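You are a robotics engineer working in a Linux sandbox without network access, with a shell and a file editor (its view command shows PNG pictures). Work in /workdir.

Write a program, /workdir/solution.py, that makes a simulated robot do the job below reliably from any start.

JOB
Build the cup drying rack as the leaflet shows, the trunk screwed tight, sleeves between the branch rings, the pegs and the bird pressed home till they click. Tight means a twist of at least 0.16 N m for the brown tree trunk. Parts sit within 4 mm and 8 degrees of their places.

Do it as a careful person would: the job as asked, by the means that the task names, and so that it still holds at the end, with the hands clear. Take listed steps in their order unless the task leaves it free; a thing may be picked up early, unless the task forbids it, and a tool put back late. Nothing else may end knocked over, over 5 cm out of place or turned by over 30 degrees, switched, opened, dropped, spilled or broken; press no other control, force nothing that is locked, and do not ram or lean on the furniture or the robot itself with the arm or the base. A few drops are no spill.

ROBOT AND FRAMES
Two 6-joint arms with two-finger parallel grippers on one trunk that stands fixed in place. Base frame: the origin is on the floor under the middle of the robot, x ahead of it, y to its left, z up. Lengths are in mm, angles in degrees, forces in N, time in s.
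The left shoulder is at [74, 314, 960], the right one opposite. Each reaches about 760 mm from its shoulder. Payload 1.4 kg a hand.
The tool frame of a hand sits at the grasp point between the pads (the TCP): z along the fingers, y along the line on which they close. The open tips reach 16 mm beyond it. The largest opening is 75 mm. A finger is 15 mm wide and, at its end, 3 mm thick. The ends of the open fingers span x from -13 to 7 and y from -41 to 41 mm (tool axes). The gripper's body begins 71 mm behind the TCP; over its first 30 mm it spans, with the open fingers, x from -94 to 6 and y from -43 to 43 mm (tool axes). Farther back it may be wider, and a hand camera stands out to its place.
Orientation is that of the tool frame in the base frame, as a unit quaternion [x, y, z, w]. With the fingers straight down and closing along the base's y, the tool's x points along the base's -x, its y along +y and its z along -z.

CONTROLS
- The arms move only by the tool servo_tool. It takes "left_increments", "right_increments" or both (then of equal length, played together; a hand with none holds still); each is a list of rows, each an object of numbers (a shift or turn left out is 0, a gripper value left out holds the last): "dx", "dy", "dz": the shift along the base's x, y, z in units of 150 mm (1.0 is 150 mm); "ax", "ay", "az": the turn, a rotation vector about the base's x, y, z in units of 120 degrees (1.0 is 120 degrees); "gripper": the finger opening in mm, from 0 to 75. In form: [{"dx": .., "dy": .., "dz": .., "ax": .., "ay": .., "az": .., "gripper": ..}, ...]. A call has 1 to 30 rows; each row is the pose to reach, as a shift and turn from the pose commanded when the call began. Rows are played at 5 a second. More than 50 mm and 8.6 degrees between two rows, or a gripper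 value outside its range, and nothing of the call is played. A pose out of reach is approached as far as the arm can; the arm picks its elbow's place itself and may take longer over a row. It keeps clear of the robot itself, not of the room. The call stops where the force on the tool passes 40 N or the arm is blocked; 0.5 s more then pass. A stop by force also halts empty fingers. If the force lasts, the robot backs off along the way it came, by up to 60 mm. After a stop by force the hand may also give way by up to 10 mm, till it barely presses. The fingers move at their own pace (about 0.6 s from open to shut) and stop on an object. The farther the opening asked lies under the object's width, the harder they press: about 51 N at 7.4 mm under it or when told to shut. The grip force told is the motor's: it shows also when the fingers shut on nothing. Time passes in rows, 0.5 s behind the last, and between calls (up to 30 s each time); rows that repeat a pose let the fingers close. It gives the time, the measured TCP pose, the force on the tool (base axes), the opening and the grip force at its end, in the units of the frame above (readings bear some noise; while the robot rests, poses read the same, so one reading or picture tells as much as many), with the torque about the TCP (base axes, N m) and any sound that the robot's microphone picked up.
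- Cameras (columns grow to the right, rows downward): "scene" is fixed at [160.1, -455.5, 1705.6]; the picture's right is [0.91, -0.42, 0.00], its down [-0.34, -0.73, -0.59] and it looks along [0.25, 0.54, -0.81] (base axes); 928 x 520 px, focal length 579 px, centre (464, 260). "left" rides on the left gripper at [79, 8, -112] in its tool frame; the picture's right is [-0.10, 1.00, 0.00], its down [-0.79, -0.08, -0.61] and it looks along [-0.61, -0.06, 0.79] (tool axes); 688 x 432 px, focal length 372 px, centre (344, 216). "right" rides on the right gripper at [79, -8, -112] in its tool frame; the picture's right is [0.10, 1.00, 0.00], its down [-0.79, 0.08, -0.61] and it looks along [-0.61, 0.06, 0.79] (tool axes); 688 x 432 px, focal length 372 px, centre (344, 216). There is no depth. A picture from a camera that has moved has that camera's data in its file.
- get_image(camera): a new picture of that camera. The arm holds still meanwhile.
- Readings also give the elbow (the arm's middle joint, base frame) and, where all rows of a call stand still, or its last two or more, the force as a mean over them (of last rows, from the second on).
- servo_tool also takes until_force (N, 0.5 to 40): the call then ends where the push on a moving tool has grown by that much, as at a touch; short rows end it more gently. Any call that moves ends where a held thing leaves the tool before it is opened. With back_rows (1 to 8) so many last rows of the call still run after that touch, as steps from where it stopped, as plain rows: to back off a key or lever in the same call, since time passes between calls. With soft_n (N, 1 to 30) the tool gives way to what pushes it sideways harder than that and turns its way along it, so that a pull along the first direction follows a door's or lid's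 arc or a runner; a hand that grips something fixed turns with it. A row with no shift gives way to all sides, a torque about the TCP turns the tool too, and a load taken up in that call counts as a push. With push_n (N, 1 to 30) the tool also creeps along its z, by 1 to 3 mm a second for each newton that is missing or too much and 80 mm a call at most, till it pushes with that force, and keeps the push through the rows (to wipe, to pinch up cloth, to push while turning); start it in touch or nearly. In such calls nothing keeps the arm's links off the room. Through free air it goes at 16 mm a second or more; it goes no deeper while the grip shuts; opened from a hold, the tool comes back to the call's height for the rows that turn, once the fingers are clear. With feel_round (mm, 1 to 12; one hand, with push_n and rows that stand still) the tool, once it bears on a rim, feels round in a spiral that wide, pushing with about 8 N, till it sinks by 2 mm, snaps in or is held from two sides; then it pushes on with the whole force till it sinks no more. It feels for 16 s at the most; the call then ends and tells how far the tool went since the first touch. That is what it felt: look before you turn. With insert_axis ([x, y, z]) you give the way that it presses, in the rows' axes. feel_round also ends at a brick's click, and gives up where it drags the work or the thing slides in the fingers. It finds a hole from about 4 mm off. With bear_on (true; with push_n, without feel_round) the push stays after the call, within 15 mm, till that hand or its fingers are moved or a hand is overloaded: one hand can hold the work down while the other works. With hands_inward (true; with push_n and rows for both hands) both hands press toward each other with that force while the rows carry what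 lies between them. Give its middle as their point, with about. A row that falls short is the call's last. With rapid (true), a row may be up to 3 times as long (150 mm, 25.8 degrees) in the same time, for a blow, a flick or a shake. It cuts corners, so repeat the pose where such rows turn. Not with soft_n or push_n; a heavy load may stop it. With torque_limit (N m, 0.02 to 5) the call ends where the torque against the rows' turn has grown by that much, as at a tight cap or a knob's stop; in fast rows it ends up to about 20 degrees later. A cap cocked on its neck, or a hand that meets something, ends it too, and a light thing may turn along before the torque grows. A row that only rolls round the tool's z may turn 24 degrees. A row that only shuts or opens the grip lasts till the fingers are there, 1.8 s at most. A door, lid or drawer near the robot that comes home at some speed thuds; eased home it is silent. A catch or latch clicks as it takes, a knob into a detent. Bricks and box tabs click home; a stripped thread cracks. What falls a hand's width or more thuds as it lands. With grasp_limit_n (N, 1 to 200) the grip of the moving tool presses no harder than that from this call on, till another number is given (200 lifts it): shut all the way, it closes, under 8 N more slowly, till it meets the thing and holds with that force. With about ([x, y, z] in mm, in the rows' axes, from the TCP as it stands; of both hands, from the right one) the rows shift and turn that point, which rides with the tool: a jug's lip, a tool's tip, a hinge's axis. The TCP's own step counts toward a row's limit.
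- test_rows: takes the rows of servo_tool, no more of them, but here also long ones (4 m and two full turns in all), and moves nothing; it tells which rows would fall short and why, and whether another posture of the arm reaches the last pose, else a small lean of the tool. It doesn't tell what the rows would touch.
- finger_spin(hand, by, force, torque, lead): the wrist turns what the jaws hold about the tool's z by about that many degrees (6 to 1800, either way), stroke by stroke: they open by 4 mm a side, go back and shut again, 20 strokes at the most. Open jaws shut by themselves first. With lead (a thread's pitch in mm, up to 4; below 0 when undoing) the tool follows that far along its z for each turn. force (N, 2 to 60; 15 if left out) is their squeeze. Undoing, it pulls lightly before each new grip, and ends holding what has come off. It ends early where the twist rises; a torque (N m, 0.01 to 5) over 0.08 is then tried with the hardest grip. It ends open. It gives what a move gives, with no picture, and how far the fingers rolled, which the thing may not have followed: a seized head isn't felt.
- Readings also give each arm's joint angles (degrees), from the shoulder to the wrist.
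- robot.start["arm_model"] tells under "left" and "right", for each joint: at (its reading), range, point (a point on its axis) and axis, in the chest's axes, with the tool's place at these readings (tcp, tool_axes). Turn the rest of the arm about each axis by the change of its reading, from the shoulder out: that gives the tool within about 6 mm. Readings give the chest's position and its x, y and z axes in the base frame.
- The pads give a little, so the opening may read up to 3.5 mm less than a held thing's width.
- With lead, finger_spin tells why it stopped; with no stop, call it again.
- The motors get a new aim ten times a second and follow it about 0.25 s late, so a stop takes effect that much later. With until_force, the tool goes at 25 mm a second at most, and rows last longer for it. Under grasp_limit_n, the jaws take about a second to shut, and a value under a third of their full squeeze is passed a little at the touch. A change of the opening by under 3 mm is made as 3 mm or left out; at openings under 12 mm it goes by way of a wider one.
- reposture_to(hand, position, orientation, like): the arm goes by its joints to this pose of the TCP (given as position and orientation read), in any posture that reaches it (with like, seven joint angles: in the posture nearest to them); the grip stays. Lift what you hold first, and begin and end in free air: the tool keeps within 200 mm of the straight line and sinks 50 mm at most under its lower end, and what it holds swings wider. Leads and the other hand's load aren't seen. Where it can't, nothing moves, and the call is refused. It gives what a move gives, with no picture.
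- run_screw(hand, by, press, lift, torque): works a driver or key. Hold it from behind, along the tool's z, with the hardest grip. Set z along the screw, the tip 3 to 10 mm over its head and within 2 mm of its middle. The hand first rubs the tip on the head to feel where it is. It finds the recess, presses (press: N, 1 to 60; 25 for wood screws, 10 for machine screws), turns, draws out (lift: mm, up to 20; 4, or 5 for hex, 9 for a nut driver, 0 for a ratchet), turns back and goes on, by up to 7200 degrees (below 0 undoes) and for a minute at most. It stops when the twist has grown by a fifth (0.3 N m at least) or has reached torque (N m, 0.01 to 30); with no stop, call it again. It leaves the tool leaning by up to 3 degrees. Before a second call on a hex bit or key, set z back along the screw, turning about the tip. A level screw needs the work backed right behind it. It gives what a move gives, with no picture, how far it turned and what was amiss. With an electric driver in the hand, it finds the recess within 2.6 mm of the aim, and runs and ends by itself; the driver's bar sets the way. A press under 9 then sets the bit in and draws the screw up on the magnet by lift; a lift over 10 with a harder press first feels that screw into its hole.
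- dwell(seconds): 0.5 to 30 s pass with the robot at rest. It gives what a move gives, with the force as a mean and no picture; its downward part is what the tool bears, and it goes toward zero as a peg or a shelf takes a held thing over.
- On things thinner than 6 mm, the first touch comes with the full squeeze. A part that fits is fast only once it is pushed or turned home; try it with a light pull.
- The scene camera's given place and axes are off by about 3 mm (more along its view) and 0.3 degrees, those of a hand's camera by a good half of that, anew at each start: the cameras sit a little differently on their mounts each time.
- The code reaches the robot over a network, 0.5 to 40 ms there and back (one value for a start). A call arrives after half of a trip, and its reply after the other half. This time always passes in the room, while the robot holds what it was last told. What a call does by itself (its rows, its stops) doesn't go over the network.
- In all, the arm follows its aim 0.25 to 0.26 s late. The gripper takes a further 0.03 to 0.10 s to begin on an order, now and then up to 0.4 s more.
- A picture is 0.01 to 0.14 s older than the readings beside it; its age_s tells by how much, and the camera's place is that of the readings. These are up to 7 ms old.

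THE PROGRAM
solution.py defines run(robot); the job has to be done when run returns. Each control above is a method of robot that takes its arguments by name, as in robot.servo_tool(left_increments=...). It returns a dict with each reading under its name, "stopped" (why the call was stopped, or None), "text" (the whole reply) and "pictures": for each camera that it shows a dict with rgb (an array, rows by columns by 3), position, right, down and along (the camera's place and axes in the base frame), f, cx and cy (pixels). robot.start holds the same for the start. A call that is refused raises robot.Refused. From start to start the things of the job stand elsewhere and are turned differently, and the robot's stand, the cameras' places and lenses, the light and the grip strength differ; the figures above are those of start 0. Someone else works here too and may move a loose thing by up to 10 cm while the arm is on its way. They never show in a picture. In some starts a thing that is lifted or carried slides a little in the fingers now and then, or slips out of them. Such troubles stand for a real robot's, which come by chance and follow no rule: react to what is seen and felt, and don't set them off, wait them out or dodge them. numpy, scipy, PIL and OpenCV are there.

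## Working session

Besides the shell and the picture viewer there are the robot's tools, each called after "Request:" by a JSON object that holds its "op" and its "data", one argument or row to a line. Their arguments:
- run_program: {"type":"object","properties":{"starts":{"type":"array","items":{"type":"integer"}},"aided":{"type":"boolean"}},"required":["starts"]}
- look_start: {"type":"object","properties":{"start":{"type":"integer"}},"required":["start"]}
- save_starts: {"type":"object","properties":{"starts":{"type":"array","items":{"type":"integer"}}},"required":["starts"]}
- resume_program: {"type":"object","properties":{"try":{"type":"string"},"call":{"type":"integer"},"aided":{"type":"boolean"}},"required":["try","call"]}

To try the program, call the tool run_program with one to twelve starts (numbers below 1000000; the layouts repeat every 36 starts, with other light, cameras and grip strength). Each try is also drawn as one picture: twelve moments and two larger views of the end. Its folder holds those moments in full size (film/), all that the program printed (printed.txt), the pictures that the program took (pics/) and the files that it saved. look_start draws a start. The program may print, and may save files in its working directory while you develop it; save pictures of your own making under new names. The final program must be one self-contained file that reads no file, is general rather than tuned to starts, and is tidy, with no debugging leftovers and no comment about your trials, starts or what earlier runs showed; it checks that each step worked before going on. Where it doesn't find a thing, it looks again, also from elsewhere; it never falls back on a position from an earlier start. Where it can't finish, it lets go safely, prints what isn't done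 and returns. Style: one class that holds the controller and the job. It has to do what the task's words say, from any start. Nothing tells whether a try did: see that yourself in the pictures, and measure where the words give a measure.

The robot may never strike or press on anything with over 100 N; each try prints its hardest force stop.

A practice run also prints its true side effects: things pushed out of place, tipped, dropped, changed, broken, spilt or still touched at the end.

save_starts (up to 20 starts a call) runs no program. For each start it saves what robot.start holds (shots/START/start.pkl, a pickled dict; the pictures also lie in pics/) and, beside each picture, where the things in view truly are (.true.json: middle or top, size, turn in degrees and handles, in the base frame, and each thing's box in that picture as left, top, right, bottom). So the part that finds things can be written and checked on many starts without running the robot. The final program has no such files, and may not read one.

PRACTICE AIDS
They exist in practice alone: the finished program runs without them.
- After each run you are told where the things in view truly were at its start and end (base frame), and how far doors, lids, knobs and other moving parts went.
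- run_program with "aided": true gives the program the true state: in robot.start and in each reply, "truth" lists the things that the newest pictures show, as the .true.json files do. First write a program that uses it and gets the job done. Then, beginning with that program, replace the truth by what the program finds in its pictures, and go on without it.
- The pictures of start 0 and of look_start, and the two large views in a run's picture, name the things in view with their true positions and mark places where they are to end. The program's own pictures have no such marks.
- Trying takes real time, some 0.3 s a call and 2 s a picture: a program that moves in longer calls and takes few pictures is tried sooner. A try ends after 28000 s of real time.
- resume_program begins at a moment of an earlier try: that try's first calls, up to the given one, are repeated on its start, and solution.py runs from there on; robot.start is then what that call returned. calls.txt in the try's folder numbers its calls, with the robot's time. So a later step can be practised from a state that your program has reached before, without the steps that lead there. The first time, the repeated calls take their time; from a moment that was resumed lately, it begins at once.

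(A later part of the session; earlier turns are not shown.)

```bash
cd /workdir; python3 - <<'E'
import json,glob,pickle,numpy as np,cv2
for s in range(36):
    d=pickle.load(open(f'/workdir/shots/{s}/start.pkl','rb'))
    p=d['pictures']['scene']
    T={}
    for c in ('scene','left','right'):
        for t in json.load(open(f'/workdir/shots/{s}/pics/000_{c}.true.json'))['things']:
            T.setdefault(t['name'],{})[tuple(t['centre'])]=t
    o=f"{s:2d} cam {np.round(p['position']).astype(int)} "
    for n in ('green rack base','white plate hoop','tall teal peg','large green branch ring','blue spoon holder','small pink branch ring'):
        if n in T:
            t=sorted(T[n].values(),key=lambda t:t['centre'][1])[0]
            o+=f"| {n.split()[1][:4]} {t['centre'][0]:.0f},{t['centre'][1]:.0f},{t['foot_top_z'][0]:.0f} y{t['yaw']:.0f} "
    print(o,[n for n in T if 'tree' in n or 'bird' in n])
ims=[]
for s in range(8,36):
    d=pickle.load(open(f'shots/{s}/start.pkl','rb'))
    im=cv2.cvtColor(d['pictures']['scene']['rgb'],cv2.COLOR_RGB2BGR).copy()
    im=cv2.resize(im,(464,260),interpolation=cv2.INTER_AREA)
    cv2.putText(im,str(s),(10,30),0,1.0,(0,0,255),2); ims.append(im)
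cv2.imwrite('m2.png',np.vstack([np.hstack(ims[i:i+4]) for i in range(0,28,4)]))
E
```

```text
 0 cam [ 160 -456 1706] | rack 470,69,745 y145 | plat 398,287,749 y-91 | teal 569,420,750 y89 | gree 574,-155,749 y91 | spoo 379,-145,749 y91 | pink 499,-272,749 y91  []
 1 cam [ 228 -646 1533] | rack 507,-27,745 y-96 | plat 398,207,749 y-94 | teal 574,280,750 y86 | gree 546,-259,749 y88 | spoo 352,-236,749 y88 | pink 463,-371,749 y88  []
 2 cam [ 297 -723 1513] | rack 440,-49,745 y-179 | plat 406,140,749 y-90 | teal 576,275,750 y90 | gree 537,-301,749 y89 | spoo 342,-283,749 y89 | pink 462,-404,749 y-176  []
 3 cam [ 394 -577 1586] | rack 520,72,745 y-149 | plat 456,290,749 y-90 | teal 626,425,750 y90 | gree 602,-152,749 y89 | spoo 407,-132,749 y89 | pink 521,-265,749 y89  []
 4 cam [ 180 -844 1127] | rack 360,2,745 y-2 | plat 292,217,749 y-98 | teal 480,326,750 y82 | gree 469,-283,749 y178 | spoo 278,-214,749 y80 | pink 370,-363,749 y80  []
 5 cam [-165 -524 1868] | rack 364,64,745 y-160 | plat 290,280,749 y-89 | teal 457,417,750 y91 | gree 475,-152,749 y88 | spoo 281,-131,749 y88 | pink 393,-265,749 y88  []
 6 cam [  -8  120 2130] | rack 418,62,745 y25 | plat 349,278,749 y-89 | teal 517,415,750 y91 | gree 499,-170,749 y88 | spoo 305,-149,749 y88 | pink 420,-297,749 y-81  []
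 7 cam [ 108 -602 1943] | rack 409,72,745 y163 | plat 365,293,749 y-89 | teal 533,430,750 y91 | gree 515,-158,749 y83 | spoo 323,-121,749 y83 | pink 424,-264,749 y83  []
 8 cam [  -4 -558 1945] | rack 488,10,745 y-171 | plat 390,241,749 y-92 | teal 565,370,750 y88 | gree 539,-201,749 y90 | spoo 344,-188,749 y90 | pink 462,-317,749 y90  []
 9 cam [-132 -525 1849] | rack 390,125,745 y-92 | plat 328,337,749 y-91 | teal 500,469,750 y89 | gree 494,-102,749 y88 | spoo 300,-79,749 y88 | pink 423,-218,749 y-31  []
10 cam [ -81  666 1361] | rack 365,46,745 y169 | plat 297,242,749 y-91 | teal 469,374,750 y89 | gree 463,-229,749 y-101 | spoo 253,-207,749 y92 | pink 374,-333,749 y92  []
11 cam [ 408 -829 1404] | rack 490,31,745 y-83 | plat 456,240,749 y-90 | teal 626,375,750 y90 | gree 626,-207,749 y88 | spoo 432,-187,749 y88 | pink 548,-305,749 y-99  []
12 cam [ -889 -1057  2114] | rack 524,59,745 y28 | plat 438,293,749 y-93 | teal 614,419,750 y87 | gree 618,-160,749 y93 | spoo 422,-156,749 y93 | pink 546,-279,749 y93  []
13 cam [ 352 -641 1536] | rack 518,23,745 y167 | plat 462,233,749 y-90 | teal 633,368,750 y90 | gree 590,-206,749 y90 | spoo 395,-190,749 y90 | pink 511,-321,749 y90  []
14 cam [ 186  653 1624] | rack 459,124,745 y105 | plat 406,340,749 y-90 | teal 576,475,750 y90 | gree 562,-115,749 y89 | spoo 367,-96,749 y89 | pink 477,-209,749 y-144  []
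15 cam [ 145 -827 1700] | rack 417,123,745 y84 | plat 388,346,749 y-90 | teal 559,480,750 y90 | gree 561,-110,749 y90 | spoo 366,-95,749 y90 | pink 483,-225,749 y90  []
16 cam [  -68 -1059  1547] | rack 416,-79,745 y-146 | plat 350,137,749 y-90 | teal 521,272,750 y90 | gree 528,-326,749 y171 | spoo 319,-300,749 y90 | pink 436,-430,749 y90  []
17 cam [-194 -604 1821] | rack 532,14,745 y82 | plat 444,271,749 y-99 | teal 633,378,750 y81 | gree 615,-197,749 y-8 | spoo 411,-207,749 y91 | pink 531,-334,749 y91  []
18 cam [ 223 -597 1490] | rack 459,77,745 y-32 | plat 397,318,749 y-98 | teal 584,429,750 y82 | gree 551,-159,749 y88 | spoo 357,-136,749 y88 | pink 484,-277,749 y-44  []
19 cam [ 170  781 1511] | rack 520,53,745 y-2 | plat 458,395,749 y-97 | teal 622,330,750 y83 | gree 619,-158,749 y88 | spoo 425,-135,749 y88 | pink 537,-270,749 y88  []
20 cam [-106 -595 1890] | rack 424,4,745 y7 | plat 329,245,749 y-92 | teal 505,373,750 y88 | gree 509,-205,749 y86 | spoo 316,-177,749 y86 | pink 424,-315,749 y86  []
21 cam [ 365  615 1688] | rack 520,39,745 y11 | plat 456,290,749 y-90 | teal 626,425,750 y90 | gree 609,-143,749 y-111 | spoo 399,-154,749 y94 | pink 524,-277,749 y94  []
22 cam [ -24 -815 2240] | rack 515,90,745 y167 | plat 456,290,749 y-90 | teal 626,425,750 y90 | gree 596,-120,749 y92 | spoo 401,-111,749 y92 | pink 522,-237,749 y92  []
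23 cam [  157 -1048  1532] | rack 415,-17,745 y-168 | plat 356,190,749 y-90 | teal 526,325,750 y90 | gree 502,-237,749 y88 | spoo 308,-216,749 y88 | pink 421,-349,749 y88  []
24 cam [ 186  -73 1824] | rack 447,-28,745 y-100 | plat 351,189,749 y-90 | teal 521,325,750 y90 | gree 520,-252,749 y92 | spoo 325,-242,749 y92 | pink 445,-369,749 y92  []
25 cam [ 419  783 1464] | rack 443,-37,745 y-175 | plat 388,182,749 y-88 | teal 553,322,750 y92 | gree 544,-227,749 y92 | spoo 349,-219,749 y92 | pink 470,-345,749 y92  []
26 cam [    6 -1115  1241] | rack 365,25,745 y81 | plat 290,239,749 y-91 | teal 461,372,750 y89 | gree 454,-198,749 y90 | spoo 259,-181,749 y90 | pink 375,-312,749 y90  []
27 cam [-120 -911 2178] | rack 400,26,745 y-98 | plat 342,263,749 y-97 | teal 527,377,750 y83 | gree 508,-203,749 y88 | spoo 314,-180,749 y88 | pink 425,-315,749 y88  []
28 cam [  87 -566 1930] | rack 403,115,745 y-75 | plat 398,354,749 y-93 | teal 575,479,750 y87 | gree 561,-110,749 y90 | spoo 366,-95,749 y90 | pink 473,-206,749 y-151  []
29 cam [-409 -704 2128] | rack 366,93,745 y7 | plat 306,290,749 y-90 | teal 476,425,750 y90 | gree 456,-112,749 y95 | spoo 260,-114,749 y95 | pink 388,-234,749 y95  []
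30 cam [-526 -791 2035] | rack 437,6,745 y7 | plat 351,223,749 y-87 | teal 513,366,750 y93 | gree 521,-227,749 y-119 | spoo 316,-195,749 y90 | pink 433,-325,749 y90  []
31 cam [  84  868 1064] | rack 437,54,745 y-8 | plat 337,297,749 y-94 | teal 516,420,750 y86 | gree 523,-139,749 y89 | spoo 329,-119,749 y89 | pink 442,-252,749 y89  []
32 cam [ 342  722 1641] | rack 475,97,745 y168 | plat 406,340,749 y-90 | teal 576,475,750 y90 | gree 540,-93,749 y90 | spoo 345,-79,749 y90 | pink 470,-190,749 y57  []
33 cam [  81 -776 1426] | rack 317,-76,745 y-74 | plat 306,140,749 y-90 | teal 476,275,750 y90 | gree 467,-309,749 y93 | spoo 271,-303,749 y93 | pink 395,-427,749 y93  []
34 cam [ 135  920 1070] | rack 355,-25,745 y-88 | plat 291,199,749 y-93 | teal 467,325,750 y87 | gree 466,-256,749 y93 | spoo 271,-250,749 y93 | pink 411,-354,749 y6  []
35 cam [  48 -823 1713] | rack 369,56,745 y-89 | plat 354,314,749 y-97 | teal 539,428,750 y83 | gree 511,-160,749 y90 | spoo 316,-145,749 y90 | pink 433,-275,749 y90  []
```

View /workdir/m2.png

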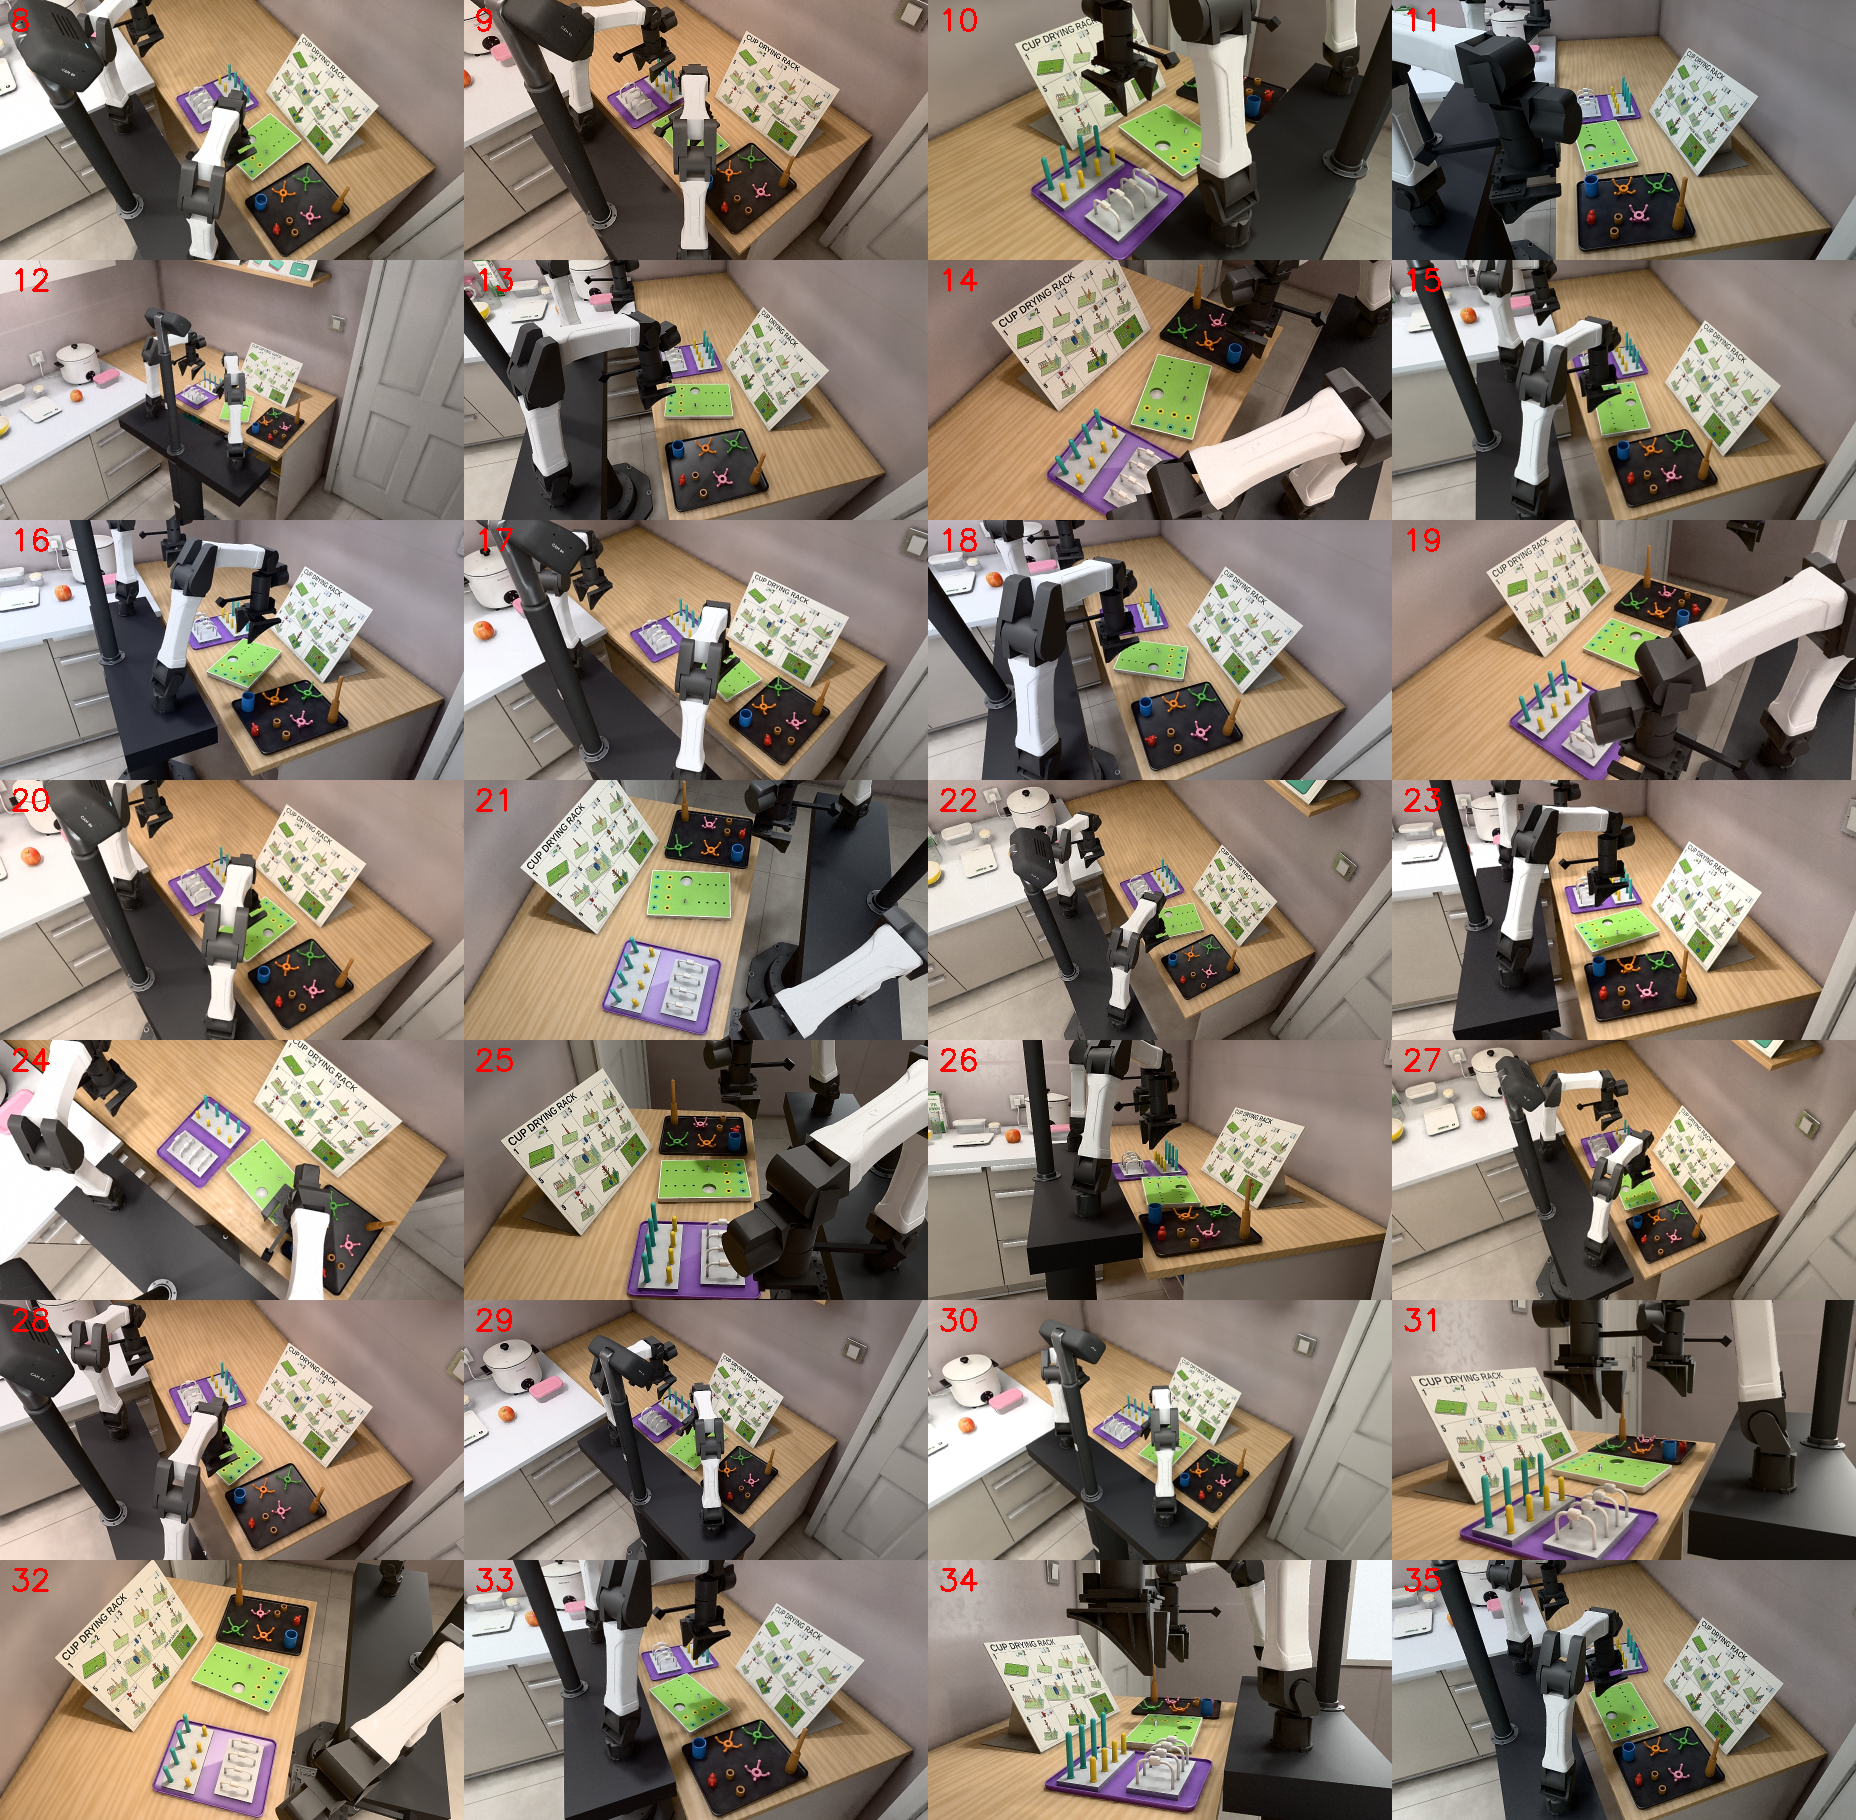

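```bash
mkdir -p /workdir/dev && cd /workdir && cat > dev/lib0.py <<'E'
import time, pickle, os, sys
import numpy as np, cv2
from scipy.spatial.transform import Rotation as Rot
np.set_printoptions(precision=2, suppress=True, linewidth=200)
DOWN = np.diag([-1.,1.,-1.])
def rv(v): return Rot.from_rotvec(np.radians(v)).as_matrix()
def lg(R): return np.degrees(Rot.from_matrix(R).as_rotvec())
def ori(yaw, tilt=0.):
    return rv([0,0,yaw]) @ rv([0,-tilt,0]) @ DOWN
class Arm:
    def __init__(s, m, chest=(0,0,960.)):
        k=[0,1,3,4,5,6]
        s.at=np.array(m['at'])[k]; s.rng=np.array(m['range'])[k]
        s.pt=np.array(m['point'])[k]+chest; s.ax=np.array(m['axis'])[k]
        s.ax/=np.linalg.norm(s.ax,axis=1)[:,None]
        s.p0=np.array(m['tcp'])+chest; s.R0=Rot.from_matrix(np.array(m['tool_axes']).T).as_matrix()
    def fk(s,q,full=False):
        R=np.eye(3); t=np.zeros(3); P=[];A=[]
        for i in range(6):
            P.append(R@s.pt[i]+t); A.append(R@s.ax[i])
            Ri=cv2.Rodrigues(s.ax[i]*np.radians(q[i]-s.at[i]))[0]
            t=R@(s.pt[i]-Ri@s.pt[i])+t; R=R@Ri
        if full: return R@s.p0+t,R@s.R0,np.array(P),np.array(A)
        return R@s.p0+t,R@s.R0
    def ik(s,p,R,q0=None):
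        q=np.array(s.at if q0 is None else q0,float)
        for it in range(100):
            pp,RR,P,A=s.fk(q,True)
            e=np.r_[p-pp,200*cv2.Rodrigues(R@RR.T)[0].ravel()]
            if np.linalg.norm(e)<0.05: break
            J=np.vstack([np.cross(A,pp-P).T,200*A.T])
            dq=np.degrees(np.linalg.solve(J.T@J+100*np.eye(6),J.T@e))
            dq*=min(1,20/np.abs(dq).max())
            q=np.clip(q+dq,s.rng[:,0],s.rng[:,1])
        return q,np.linalg.norm(e)
class Dev:
    def __init__(s,robot):
        s.r=robot; s.last=robot.start; s.cmd={h:s.pose(h) for h in('left','right')}; s.log=[]
    def pose(s,h):
        return np.array(s.last[h+'_position'],float), Rot.from_quat(s.last[h+'_orientation']).as_matrix()
    def call(s,name,**k):
        t=time.time(); s.last=getattr(s.r,name)(**k); s.dt=time.time()-t
        return s.last
    def go(s,h,p=None,R=None,g=None,step=30.,hold=0,quiet=False,**k):
        p0,R0=s.cmd[h]
        p=p0 if p is None else np.array(p,float); R=R0 if R is None else R
        d=p-p0; w=lg(R@R0.T)
        n=int(max(1,np.ceil(np.linalg.norm(d)/step),np.ceil(np.linalg.norm(w)/7.5)))
        n=min(n,30-hold)
        rows=[]
        for i in list(range(1,n+1))+[n]*hold:
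            a=d*i/n/150; b=w*i/n/120
            row=dict(dx=a[0],dy=a[1],dz=a[2],ax=b[0],ay=b[1],az=b[2])
            row={u:float(v) for u,v in row.items()}
            if g is not None: row['gripper']=float(g)
            rows.append(row)
        r=s.call('servo_tool',**{h+'_increments':rows},**k)
        s.cmd[h]=(p,R)
        pm,Rm=s.pose(h)
        if not quiet: print(h,'go',p,'err',pm-p,lg(Rm@R.T),'F',r[h+'_ft_force'],'w',r[h+'_width'],'t',r['clock'],'real %.1f'%s.dt,r['stopped'] or '')
        return r
    def pic(s,cam,tag=''):
        old=s.last
        r=s.call('get_image',camera=cam)
        p=dict(r['pictures'][cam]); p['rgb']=np.array(p['rgb'])
        s.last={**old,**r}
        s.log.append(dict(tag=tag,cam=cam,pic=p,read={k:v for k,v in s.last.items() if k not in('pictures',)},cmd=dict(s.cmd)))
        print('pic',len(s.log)-1,cam,tag,'real %.1f'%s.dt)
        return p
    def save(s): pickle.dump(s.log,open('log.pkl','wb'))
E
cat > dev/e1.py <<'E'
def run(robot):
    print(os.getcwd(), os.path.exists('/workdir/dev/lib0.py'))
    D=Dev(robot)
    r=D.go('right',[380,-250,960],ori(0,0)); print(r['text']); print(r.keys(), list(r['pictures'].keys()))
    r=D.pic('right','tray'); print(D.last['text'])
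    D.go('right',[400,-280,900],ori(0,0)); D.pic('right','tray')
    D.go('right',[520,-310,930],ori(0,25)); D.pic('right','trunk')
    D.go('right',[350,-400,980],ori(0,0))
    D.go('left',[380,350,960],ori(0,0)); D.pic('left','tray')
    D.go('left',[420,100,950],ori(-30,0)); D.pic('left','base')
    D.go('left',[440,80,860],ori(-30,0)); D.pic('left','base')
    D.go('left',[560,30,960],ori(-10,25)); D.pic('left','leaflet')
    D.pic('scene')
    D.go('left',[600,30,940],ori(-5,25)); D.pic('left','leaflet')
    D.go('left',[560,30,960],ori(-10,25),g=0,hold=3); D.pic('left','leaflet')
    print(D.last.get('truth'))
    D.save()
E
cat dev/lib0.py dev/e1.py > solution.py
python3 - <<'E'
import sys; sys.path.insert(0,'/workdir/dev')
from lib0 import *
d=pickle.load(open('/workdir/shots/0/start.pkl','rb'))
A={h:Arm(d['arm_model'][h]) for h in('left','right')}
for h,p,o in [('right',[380,-250,960],(0,0)),('right',[400,-280,900],(0,0)),('right',[520,-310,930],(0,25)),('left',[380,350,960],(0,0)),('left',[420,100,950],(-30,0)),('left',[440,80,860],(-30,0)),('left',[560,30,960],(-10,25)),('left',[600,30,940],(-5,25))]:
    print(h,p,A[h].ik(np.array(p,float),ori(*o)))
# leaflet corners from scene 0 (bottom edge on the table)
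p=d['pictures']['scene']
for uv in [(656,352),(547,205)]:
    r=p['along']+p['right']*(uv[0]-p['cx'])/p['f']+p['down']*(uv[1]-p['cy'])/p['f']
    print(p['position']+r*(745-p['position'][2])/r[2])
E
```

```text
right [380, -250, 960] (array([ 7.82, 21.16, 83.96, 74.89, 90.  ,  7.81]), np.float64(0.003912556872608385))
right [400, -280, 900] (array([ 2.98, 26.68, 89.83, 63.5 , 90.  ,  2.97]), np.float64(0.0011781508400838048))
right [520, -310, 930] (array([-1.34, 28.86, 80.56, 45.58, 89.43, -1.22]), np.float64(0.040547535226950794))
left [380, 350, 960] (array([-7.82, 21.15, 83.95, 74.9 , 90.  , -7.83]), np.float64(0.01822891227565329))
left [420, 100, 950] (array([29.14, 45.28, 48.31, 86.42, 90.  , -0.86]), np.float64(0.008537639294324054))
left [440, 80, 860] (array([30.06, 53.23, 54.55, 72.22, 90.  ,  0.06]), np.float64(0.011106088891045912))
left [560, 30, 960] (array([29.38, 69.74,  2.  , 82.6 , 98.04, 17.52]), np.float64(22.838204761143267))
left [600, 30, 940] (array([27.66, 73.12,  2.  , 78.11, 99.32, 20.39]), np.float64(42.27668131727947))
[ 690.09 -155.98  745.  ]
[688.46 243.53 745.  ]
```

```bash
cd /workdir && python3 - <<'E'
s=open('dev/e1.py').read()
s=s.replace("[560,30,960],ori(-10,25)); D.pic('left','leaflet')\n    D.pic('scene')","[560,60,960],ori(-15,35)); D.pic('left','leaflet')\n    D.pic('scene')")
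s=s.replace("[600,30,940],ori(-5,25)","[610,0,900],ori(-15,40)").replace("[560,30,960],ori(-10,25),g=0","[600,120,920],ori(-5,35),g=75")
open('dev/e1.py','w').write(s)
import sys; sys.path.insert(0,'/workdir/dev')
from lib0 import *
d=pickle.load(open('/workdir/shots/0/start.pkl','rb'))
A={h:Arm(d['arm_model'][h]) for h in('left','right')}
for h,p,o in [('left',[560,60,960],(-15,35)),('left',[610,0,900],(-15,40)),('left',[600,120,920],(-5,35))]:
    print(h,p,A[h].ik(np.array(p,float),ori(*o)))
E
cat dev/lib0.py dev/e1.py > solution.py
```

```text
left [560, 60, 960] (array([26.9 , 44.37, 51.69, 49.54, 96.8 ,  9.79]), np.float64(0.005287299529389323))
left [610, 0, 900] (array([30.39, 65.85, 27.58, 47.6 , 99.82, 11.9 ]), np.float64(0.020188639690857206))
left [600, 120, 920] (array([19.98, 48.61, 53.28, 44.04, 98.52, 12.36]), np.float64(0.021236873281515863))
```

Request:
{"op": "run_program", "data": {
  "starts": [0],
  "aided": true
}}

```text
start 0: the program ran to its end; ended at 18 s after 20 calls; force stops 0; side effects: none; picture: runs/004_start0/film.png
truly, at the start (base frame, mm): green rack base middle [470.0, 69.0, 763.0], turned 145.0 degrees; white plate hoop middle [399.0, 407.0, 784.0], turned -91.0 degrees; white plate hoop middle [399.0, 367.0, 784.0], turned -91.0 degrees; white plate hoop middle [398.0, 327.0, 784.0], turned -91.0 degrees; white plate hoop middle [398.0, 287.0, 784.0], turned -91.0 degrees; blue spoon holder middle [379.0, -145.0, 775.0], turned 91.0 degrees; large green branch ring middle [574.0, -155.0, 762.0], turned 91.0 degrees; brown trunk sleeve middle [428.0, -249.0, 759.0], turned 91.0 degrees; medium orange branch ring middle [472.0, -153.0, 762.0], turned 91.0 degrees; brown trunk sleeve middle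 [429.0, -304.0, 759.0], turned 91.0 degrees; small pink branch ring middle [499.0, -272.0, 762.0], turned 91.0 degrees; short yellow peg middle [519.0, 421.0, 780.0], turned 89.0 degrees; short yellow peg middle [519.0, 371.0, 780.0], turned 89.0 degrees; short yellow peg middle [518.0, 321.0, 780.0], turned 89.0 degrees; short yellow peg middle [518.0, 271.0, 780.0], turned 89.0 degrees; tall teal peg middle [569.0, 420.0, 803.0], turned 89.0 degrees
truly, at the end (base frame, mm): green rack base middle [470.0, 69.0, 763.0], turned 145.0 degrees; white plate hoop middle [399.0, 407.0, 784.0], turned -91.0 degrees; white plate hoop middle [399.0, 367.0, 784.0], turned -91.0 degrees; white plate hoop middle [398.0, 327.0, 784.0], turned -91.0 degrees; white plate hoop middle [398.0, 287.0, 784.0], turned -91.0 degrees; blue spoon holder middle [379.0, -145.0, 775.0], turned 91.0 degrees; large green branch ring middle [574.0, -155.0, 762.0], turned 91.0 degrees; brown trunk sleeve middle [428.0, -249.0, 759.0], turned 91.0 degrees; medium orange branch ring middle [472.0, -153.0, 762.0], turned 91.0 degrees; brown trunk sleeve middle [429.0, -304.0, 759.0], turned 91.0 degrees; small pink branch ring middle [499.0, -272.0, 762.0], turned 91.0 degrees; short yellow peg middle [519.0, 421.0, 780.0], turned 89.0 degrees; short yellow peg middle [519.0, 371.0, 780.0], turned 89.0 degrees; short yellow peg middle [518.0, 321.0, 780.0], turned 89.0 degrees; short yellow peg middle [518.0, 271.0, 780.0], turned 89.0 degrees; tall teal peg middle [569.0, 420.0, 803.0], turned 89.0 degrees
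left leaflet real 0.5
left go [600. 120. 920.] err [  1.6   0.9 -16. ] [ 0.91  1.21 -0.38] F [9.7, -4.4, 1.8] w 75.0 t 17.9 real 1.1 
pic 9 left leaflet real 0.6
[{'name': 'green rack base', 'centre': [470.0, 69.0, 763.0], 'size': [266.0, 176.0, 36.0], 'yaw': 145.0, 'tilt': 0, 'foot_top_z': [745.0, 781.0]}, {'name': 'white plate hoop', 'centre': [399.0, 407.0, 784.0], 'size': [12.0, 77.0, 71.0], 'yaw': -91.0, 'tilt': 0, 'foot_top_z': [749.0, 820.0]}, {'name': 'white plate hoop', 'centre': [399.0, 367.0, 784.0], 'size': [12.0, 77.0, 71.0], 'yaw': -91.0, 'tilt': 0, 'foot_top_z': [749.0, 820.0]}, {'name': 'white plate hoop', 'centre': [398.0, 327.0, 784.0], 'size': [12.0, 77.0, 71.0], 'yaw': -91.0, 'tilt': 0, 'foot_top_z': [749.0, 820.0]}, {'name': 'white plate hoop', 'centre': [398.0, 287.0, 784.0], 'size': [12.0, 77.0, 71.0], 'yaw': -91.0, 'tilt': 0, 'foot_top_z': [749.0, 820.0]}, {'name': 'blue spoon holder', 'centre': [379.0, -145.0, 775.0], 'size': [40.0, 40.0, 52.0], 'yaw': 91.0, 'tilt': 0, 'foot_top_z': [749.0, 801.0]}, {'name': 'large green branch ring', 'centre': [574.0, -155.0, 762.0], 'size': [74.0, 74.0, 26.0], 'yaw': 91.0, 'tilt': 0, 'foot_top_z': [749.0, 775.0]}, {'name': 'medium orange branch ring', 'centre': [472.0, -153.0, 762.0], 'size': [63.0, 63.0, 26.0], 'yaw': 91.0, 'tilt': 0, 'foot_top_z': [749.0, 775.0]}, {'name': 'short yellow peg', 'centre': [519.0, 421.0, 780.0], 'size': [15.0, 15.0, 61.0], 'yaw': 89.0, 'tilt': 0, 'foot_top_z': [750.0, 811.0]}, {'name': 'short yellow peg', 'centre': [519.0, 371.0, 780.0], 'size': [15.0, 15.0, 61.0], 'yaw': 89.0, 'tilt': 0, 'foot_top_z': [750.0, 811.0]}, {'name': 'short yellow peg', 'centre': [518.0, 321.0, 780.0], 'size': [15.0, 15.0, 61.0], 'yaw': 89.0, 'tilt': 0, 'foot_top_z': [750.0, 811.0]}, {'name': 'short yellow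 peg', 'centre': [518.0, 271.0, 780.0], 'size': [15.0, 15.0, 61.0], 'yaw': 89.0, 'tilt': 0, 'foot_top_z': [750.0, 811.0]}, {'name': 'tall teal peg', 'centre': [569.0, 420.0, 803.0], 'size': [15.0, 15.0, 106.0], 'yaw': 89.0, 'tilt': 0, 'foot_top_z': [750.0, 856.0]}, {'name': 'tall teal peg', 'centre': [569.0, 370.0, 803.0], 'size': [15.0, 15.0, 106.0], 'yaw': 89.0, 'tilt': 0, 'foot_top_z': [750.0, 856.0]}, {'name': 'tall teal peg', 'centre': [568.0, 320.0, 803.0], 'size': [15.0, 15.0, 106.0], 'yaw': 89.0, 'tilt': 0, 'foot_top_z': [750.0, 856.0]}, {'name': 'tall teal peg', 'centre': [568.0, 270.0, 803.0], 'size': [15.0, 15.0, 106.0], 'yaw': 89.0, 'tilt': 0, 'foot_top_z': [750.0, 856.0]}]
```

```bash
cd /workdir/runs/004_start0; ls . pics; cut -c1-260 printed.txt; cat calls.txt | cut -c1-200 | head
```

```text
.:
calls.txt
film
film.png
log.pkl
pics
printed.txt
solution.py

pics:
000_left.json
000_left.png
000_right.json
000_right.png
000_scene.json
000_scene.png
002_right.json
002_right.png
004_right.json
004_right.png
006_right.json
006_right.png
010_left.json
010_left.png
012_left.json
012_left.png
015_left.json
015_left.png
017_left.json
017_left.png
018_scene.json
018_scene.png
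020_left.json
020_left.png
022_left.json
022_left.png
/workdir/runs/004_start0 True
right go [ 380. -250.  960.] err [-1.2 -2.4  0.5] [ 0.34 -0.46  1.38] F [-5.5, -1.2, -2.4] w 75.0 t 2.0 real 1.3 
clock: 2.0
left_position: [220.1, 504.6, 988.6]
left_orientation: [-0.007, 1.0, 0.004, -0.006]
left_ft_force: [0.6, -0.1, 0.2]
left_moment: [-0.01, -0.02, -0.03]
left_width: 75.0
left_grasp_force: 0.1
left_joint angles: [-44.6, 3.9, 0.0, 98.8, 77.5, 90.9, -43.9]
left_elbow: [87.0, 327.0, 1223.1]
right_position: [378.8, -252.4, 960.5]
right_orientation: [-0.012, 1.0, 0.003, 0.004]
right_ft_force: [-5.5, -1.2, -2.4]
right_moment: [0.02, -0.04, 0.08]
right_width: 75.0
right_grasp_force: 0.0
right_joint angles: [7.5, 20.3, 0.0, 85.0, 74.2, 89.6, 6.1]
right_elbow: [170.0, -286.0, 1208.0]
right joints allow a turn about the tool's z of: [110.0, -130.0]
chest position: [0.0, 0.1, 960.0]
chest axes: [[1.0, 0.0, 0.0], [0.0, 1.0, 0.0], [0.0, 0.0, 1.0]]
dict_keys(['stopped', 'text', 'clock', 'left_position', 'left_orientation', 'left_ft_force', 'left_moment', 'left_width', 'left_grasp_force', 'left_joint angles', 'left_elbow', 'right_position', 'right_orientation', 'right_ft_force', 'right_moment', 'right_wid
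pic 0 right tray real 0.8
taken
right go [ 400. -280.  900.] err [-1.8  3.3 10.5] [ 0.23  0.11 -0.69] F [0.4, 0.3, 1.8] w 75.0 t 3.1 real 0.9 
pic 1 right tray real 0.6
right go [ 520. -310.  930.] err [-13.5   2.1   1.7] [ 0.26  1.82 -0.65] F [-5.5, 1.6, -2.3] w 75.0 t 4.7 real 0.9 
pic 2 right trunk real 0.6
right go [ 350. -400.  980.] err [11.7  1.7 -5.2] [ 0.23 -1.26 -0.92] F [6.1, -0.1, 1.8] w 75.0 t 6.6 real 1.3 
left go [380. 350. 960.] err [-8.6  0.8  2.3] [ 0.23  1.03 -1.03] F [-5.2, -0.5, -2.3] w 75.0 t 8.7 real 1.3 
pic 3 left tray real 0.8
left go [420. 100. 950.] err [ 4.6 -3.5  3. ] [-1.2  -1.82 -0.63] F [-8.4, 3.6, -3.7] w 75.0 t 11.1 real 1.1 
pic 4 left base real 0.8
left go [440.  80. 860.] err [ 0.6  4.1 14.4] [-0.17 -0.19 -0.27] F [1.2, 0.5, 1.8] w 75.0 t 12.4 real 0.9 
pic 5 left base real 0.9
left go [560.  60. 960.] err [-10.9  -0.8 -28.8] [ 1.59  4.18 -1.69] F [-1.1, -0.1, -2.7] w 75.0 t 14.4 real 1.0 
pic 6 left leaflet real 0.6
pic 7 scene  real 0.8
left go [610.   0. 900.] err [-0.6  0.  11.8] [-0.86 -0.2  -1.21] F [-6.4, 3.9, -1.5] w 75.0 t 15.8 real 0.7 
pic 8 left leaflet real 0.5
left go [600. 120. 920.] err [  1.6   0.9 -16. ] [ 0.91  1.21 -0.38] F [9.7, -4.4, 1.8] w 75.0 t 17.9 real 1.1 
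pic 9 left leaflet real 0.6
[{'name': 'green rack base', 'centre': [470.0, 69.0, 763.0], 'size': [266.0, 176.0, 36.0], 'yaw': 145.0, 'tilt': 0, 'foot_top_z': [745.0, 781.0]}, {'name': 'white plate hoop', 'centre': [399.0, 407.0, 784.0], 'size': [12.0, 77.0, 71.0], 'yaw': -91.0, 'tilt': 0
1 2.0 s servo_tool
2 2.0 s get_image
3 3.1 s servo_tool
4 3.1 s get_image
5 4.7 s servo_tool
6 4.7 s get_image
7 6.6 s servo_tool
8 8.7 s servo_tool
9 8.8 s get_image
10 11.1 s servo_tool
```

```bash
cd /workdir; cat > dev/mont.py <<'E'
import sys,glob,cv2,numpy as np
# usage: mont.py out cols scale files...
out,cols,sc=sys.argv[1],int(sys.argv[2]),float(sys.argv[3])
ims=[]
for f in sys.argv[4:]:
    im=cv2.imread(f); im=cv2.resize(im,(int(688*sc),int(432*sc)),interpolation=cv2.INTER_CUBIC if sc>1 else cv2.INTER_AREA)
    cv2.putText(im,f.split('/')[-1][:-4],(5,18),0,0.55,(0,0,255),2); ims.append(im)
while len(ims)%cols: ims.append(np.zeros_like(ims[0]))
cv2.imwrite(out,np.vstack([np.hstack(ims[i:i+cols]) for i in range(0,len(ims),cols)]))
E
P=runs/004_start0/pics; python3 dev/mont.py z.png 3 1 $P/002_right.png $P/004_right.png $P/006_right.png $P/010_left.png $P/012_left.png $P/015_left.png $P/017_left.png $P/020_left.png $P/022_left.png
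```

```text
(no output)
```

View /workdir/z.png

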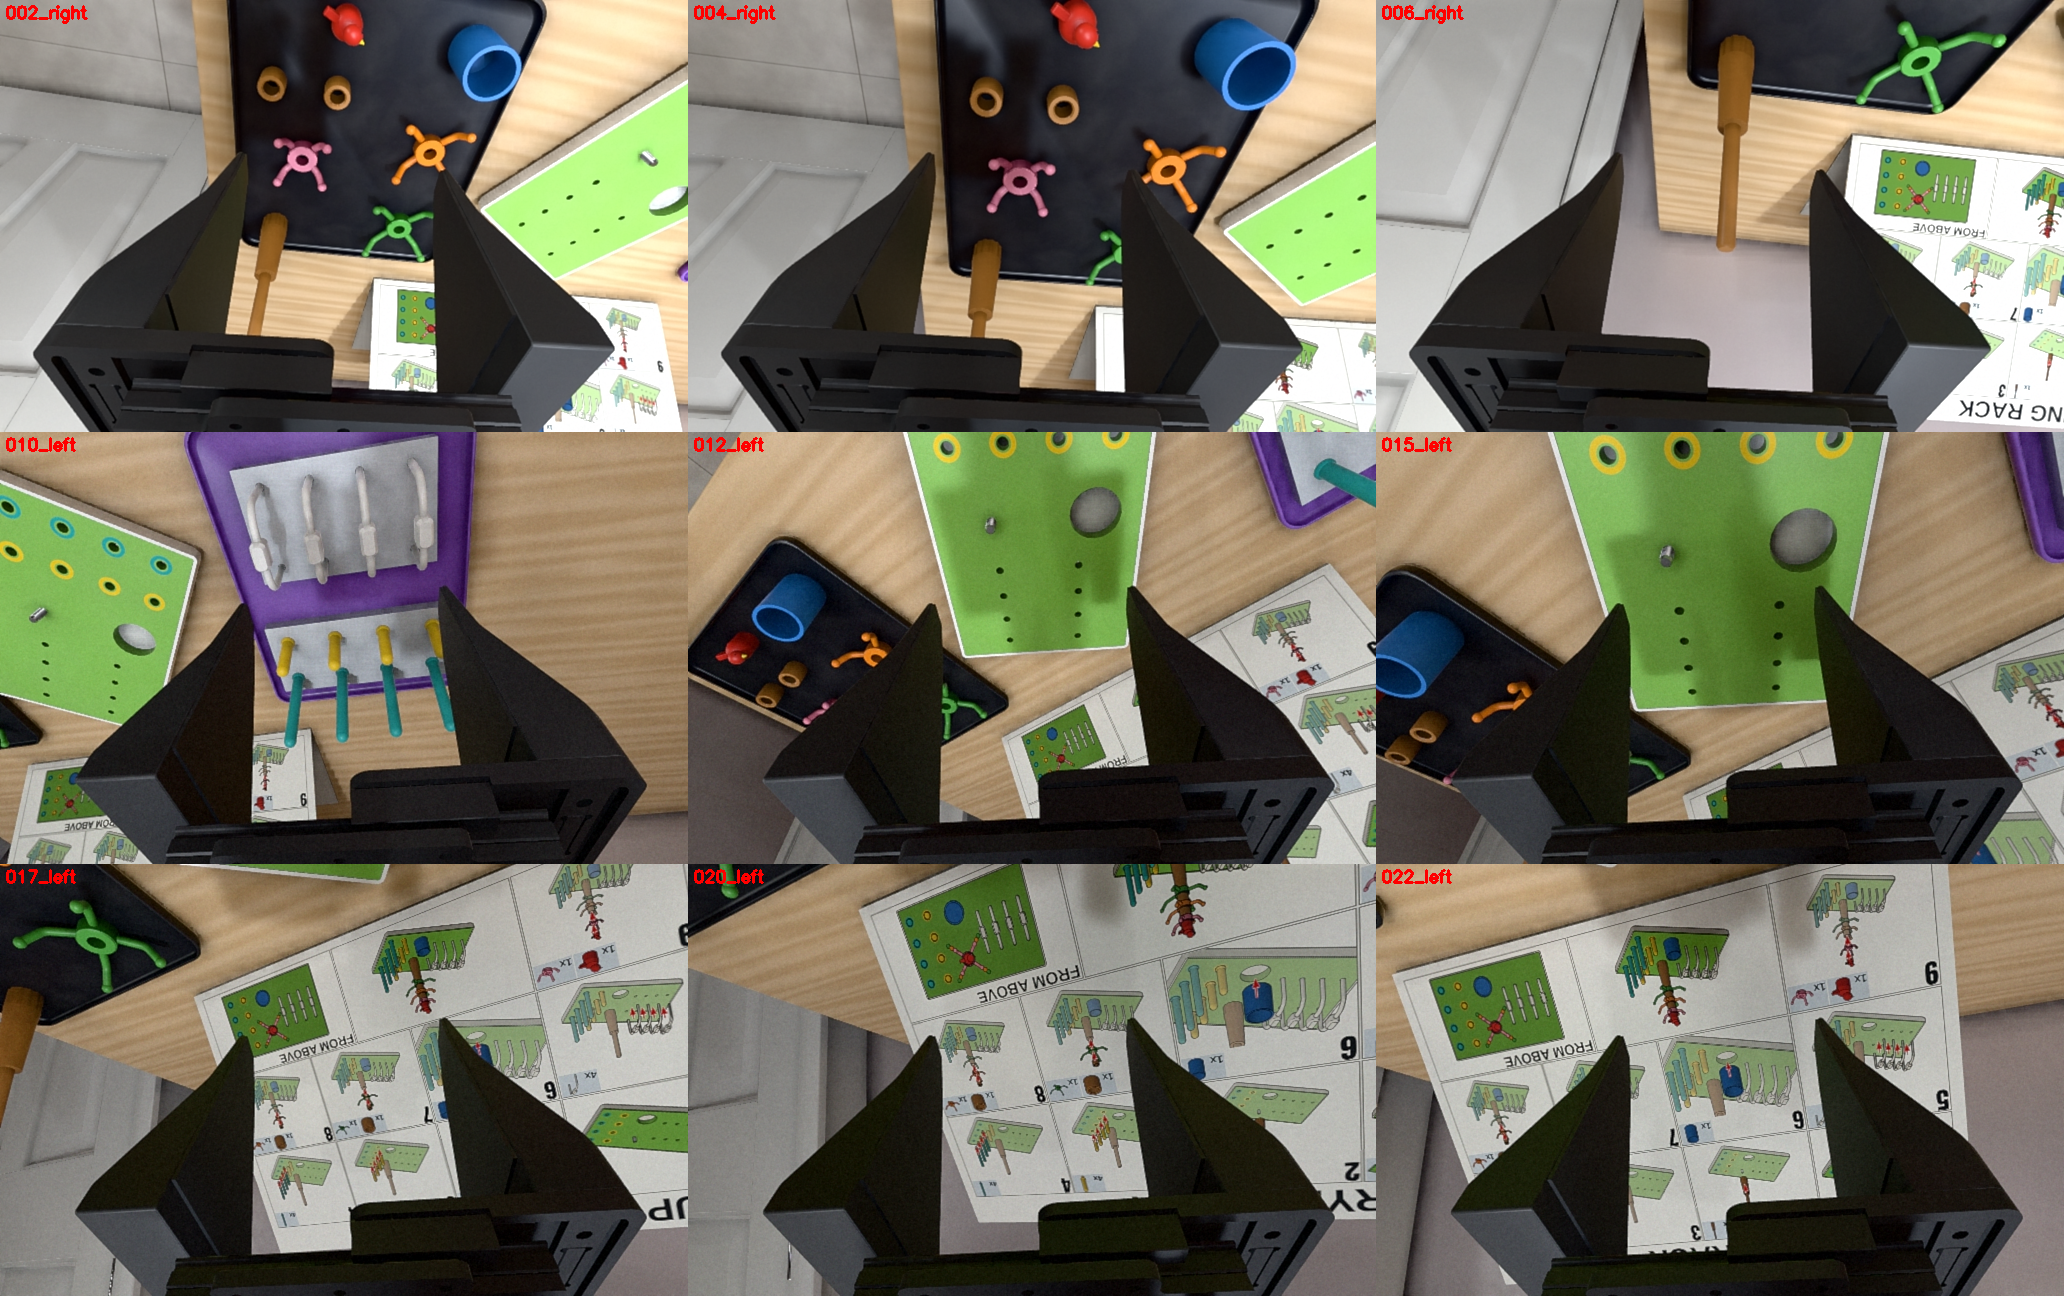

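```bash
cd /workdir; python3 - <<'E'
import cv2,numpy as np
a=cv2.imread('runs/004_start0/pics/020_left.png'); b=cv2.imread('runs/004_start0/pics/022_left.png')
src=np.float32([[357,90],[240,135],[209,42],[340,2]])
H=cv2.getPerspectiveTransform(src,np.float32([[60,60],[860,60],[860,590],[60,590]]))
w=cv2.warpPerspective(a,H,(920,650),flags=cv2.INTER_CUBIC)
c=cv2.resize(b[0:260,200:560][::-1,::-1],None,fx=2.5,fy=2.5,interpolation=cv2.INTER_CUBIC)
d=cv2.resize(a[130:350,250:450][::-1,::-1],None,fx=4,fy=4,interpolation=cv2.INTER_CUBIC)
e=cv2.resize(a[0:220,420:675][::-1,::-1],None,fx=4,fy=4,interpolation=cv2.INTER_CUBIC)
cv2.imwrite('z.png',np.vstack([np.hstack([w,c]),np.hstack([d,e])]))
E
```

```text
(no output)
```

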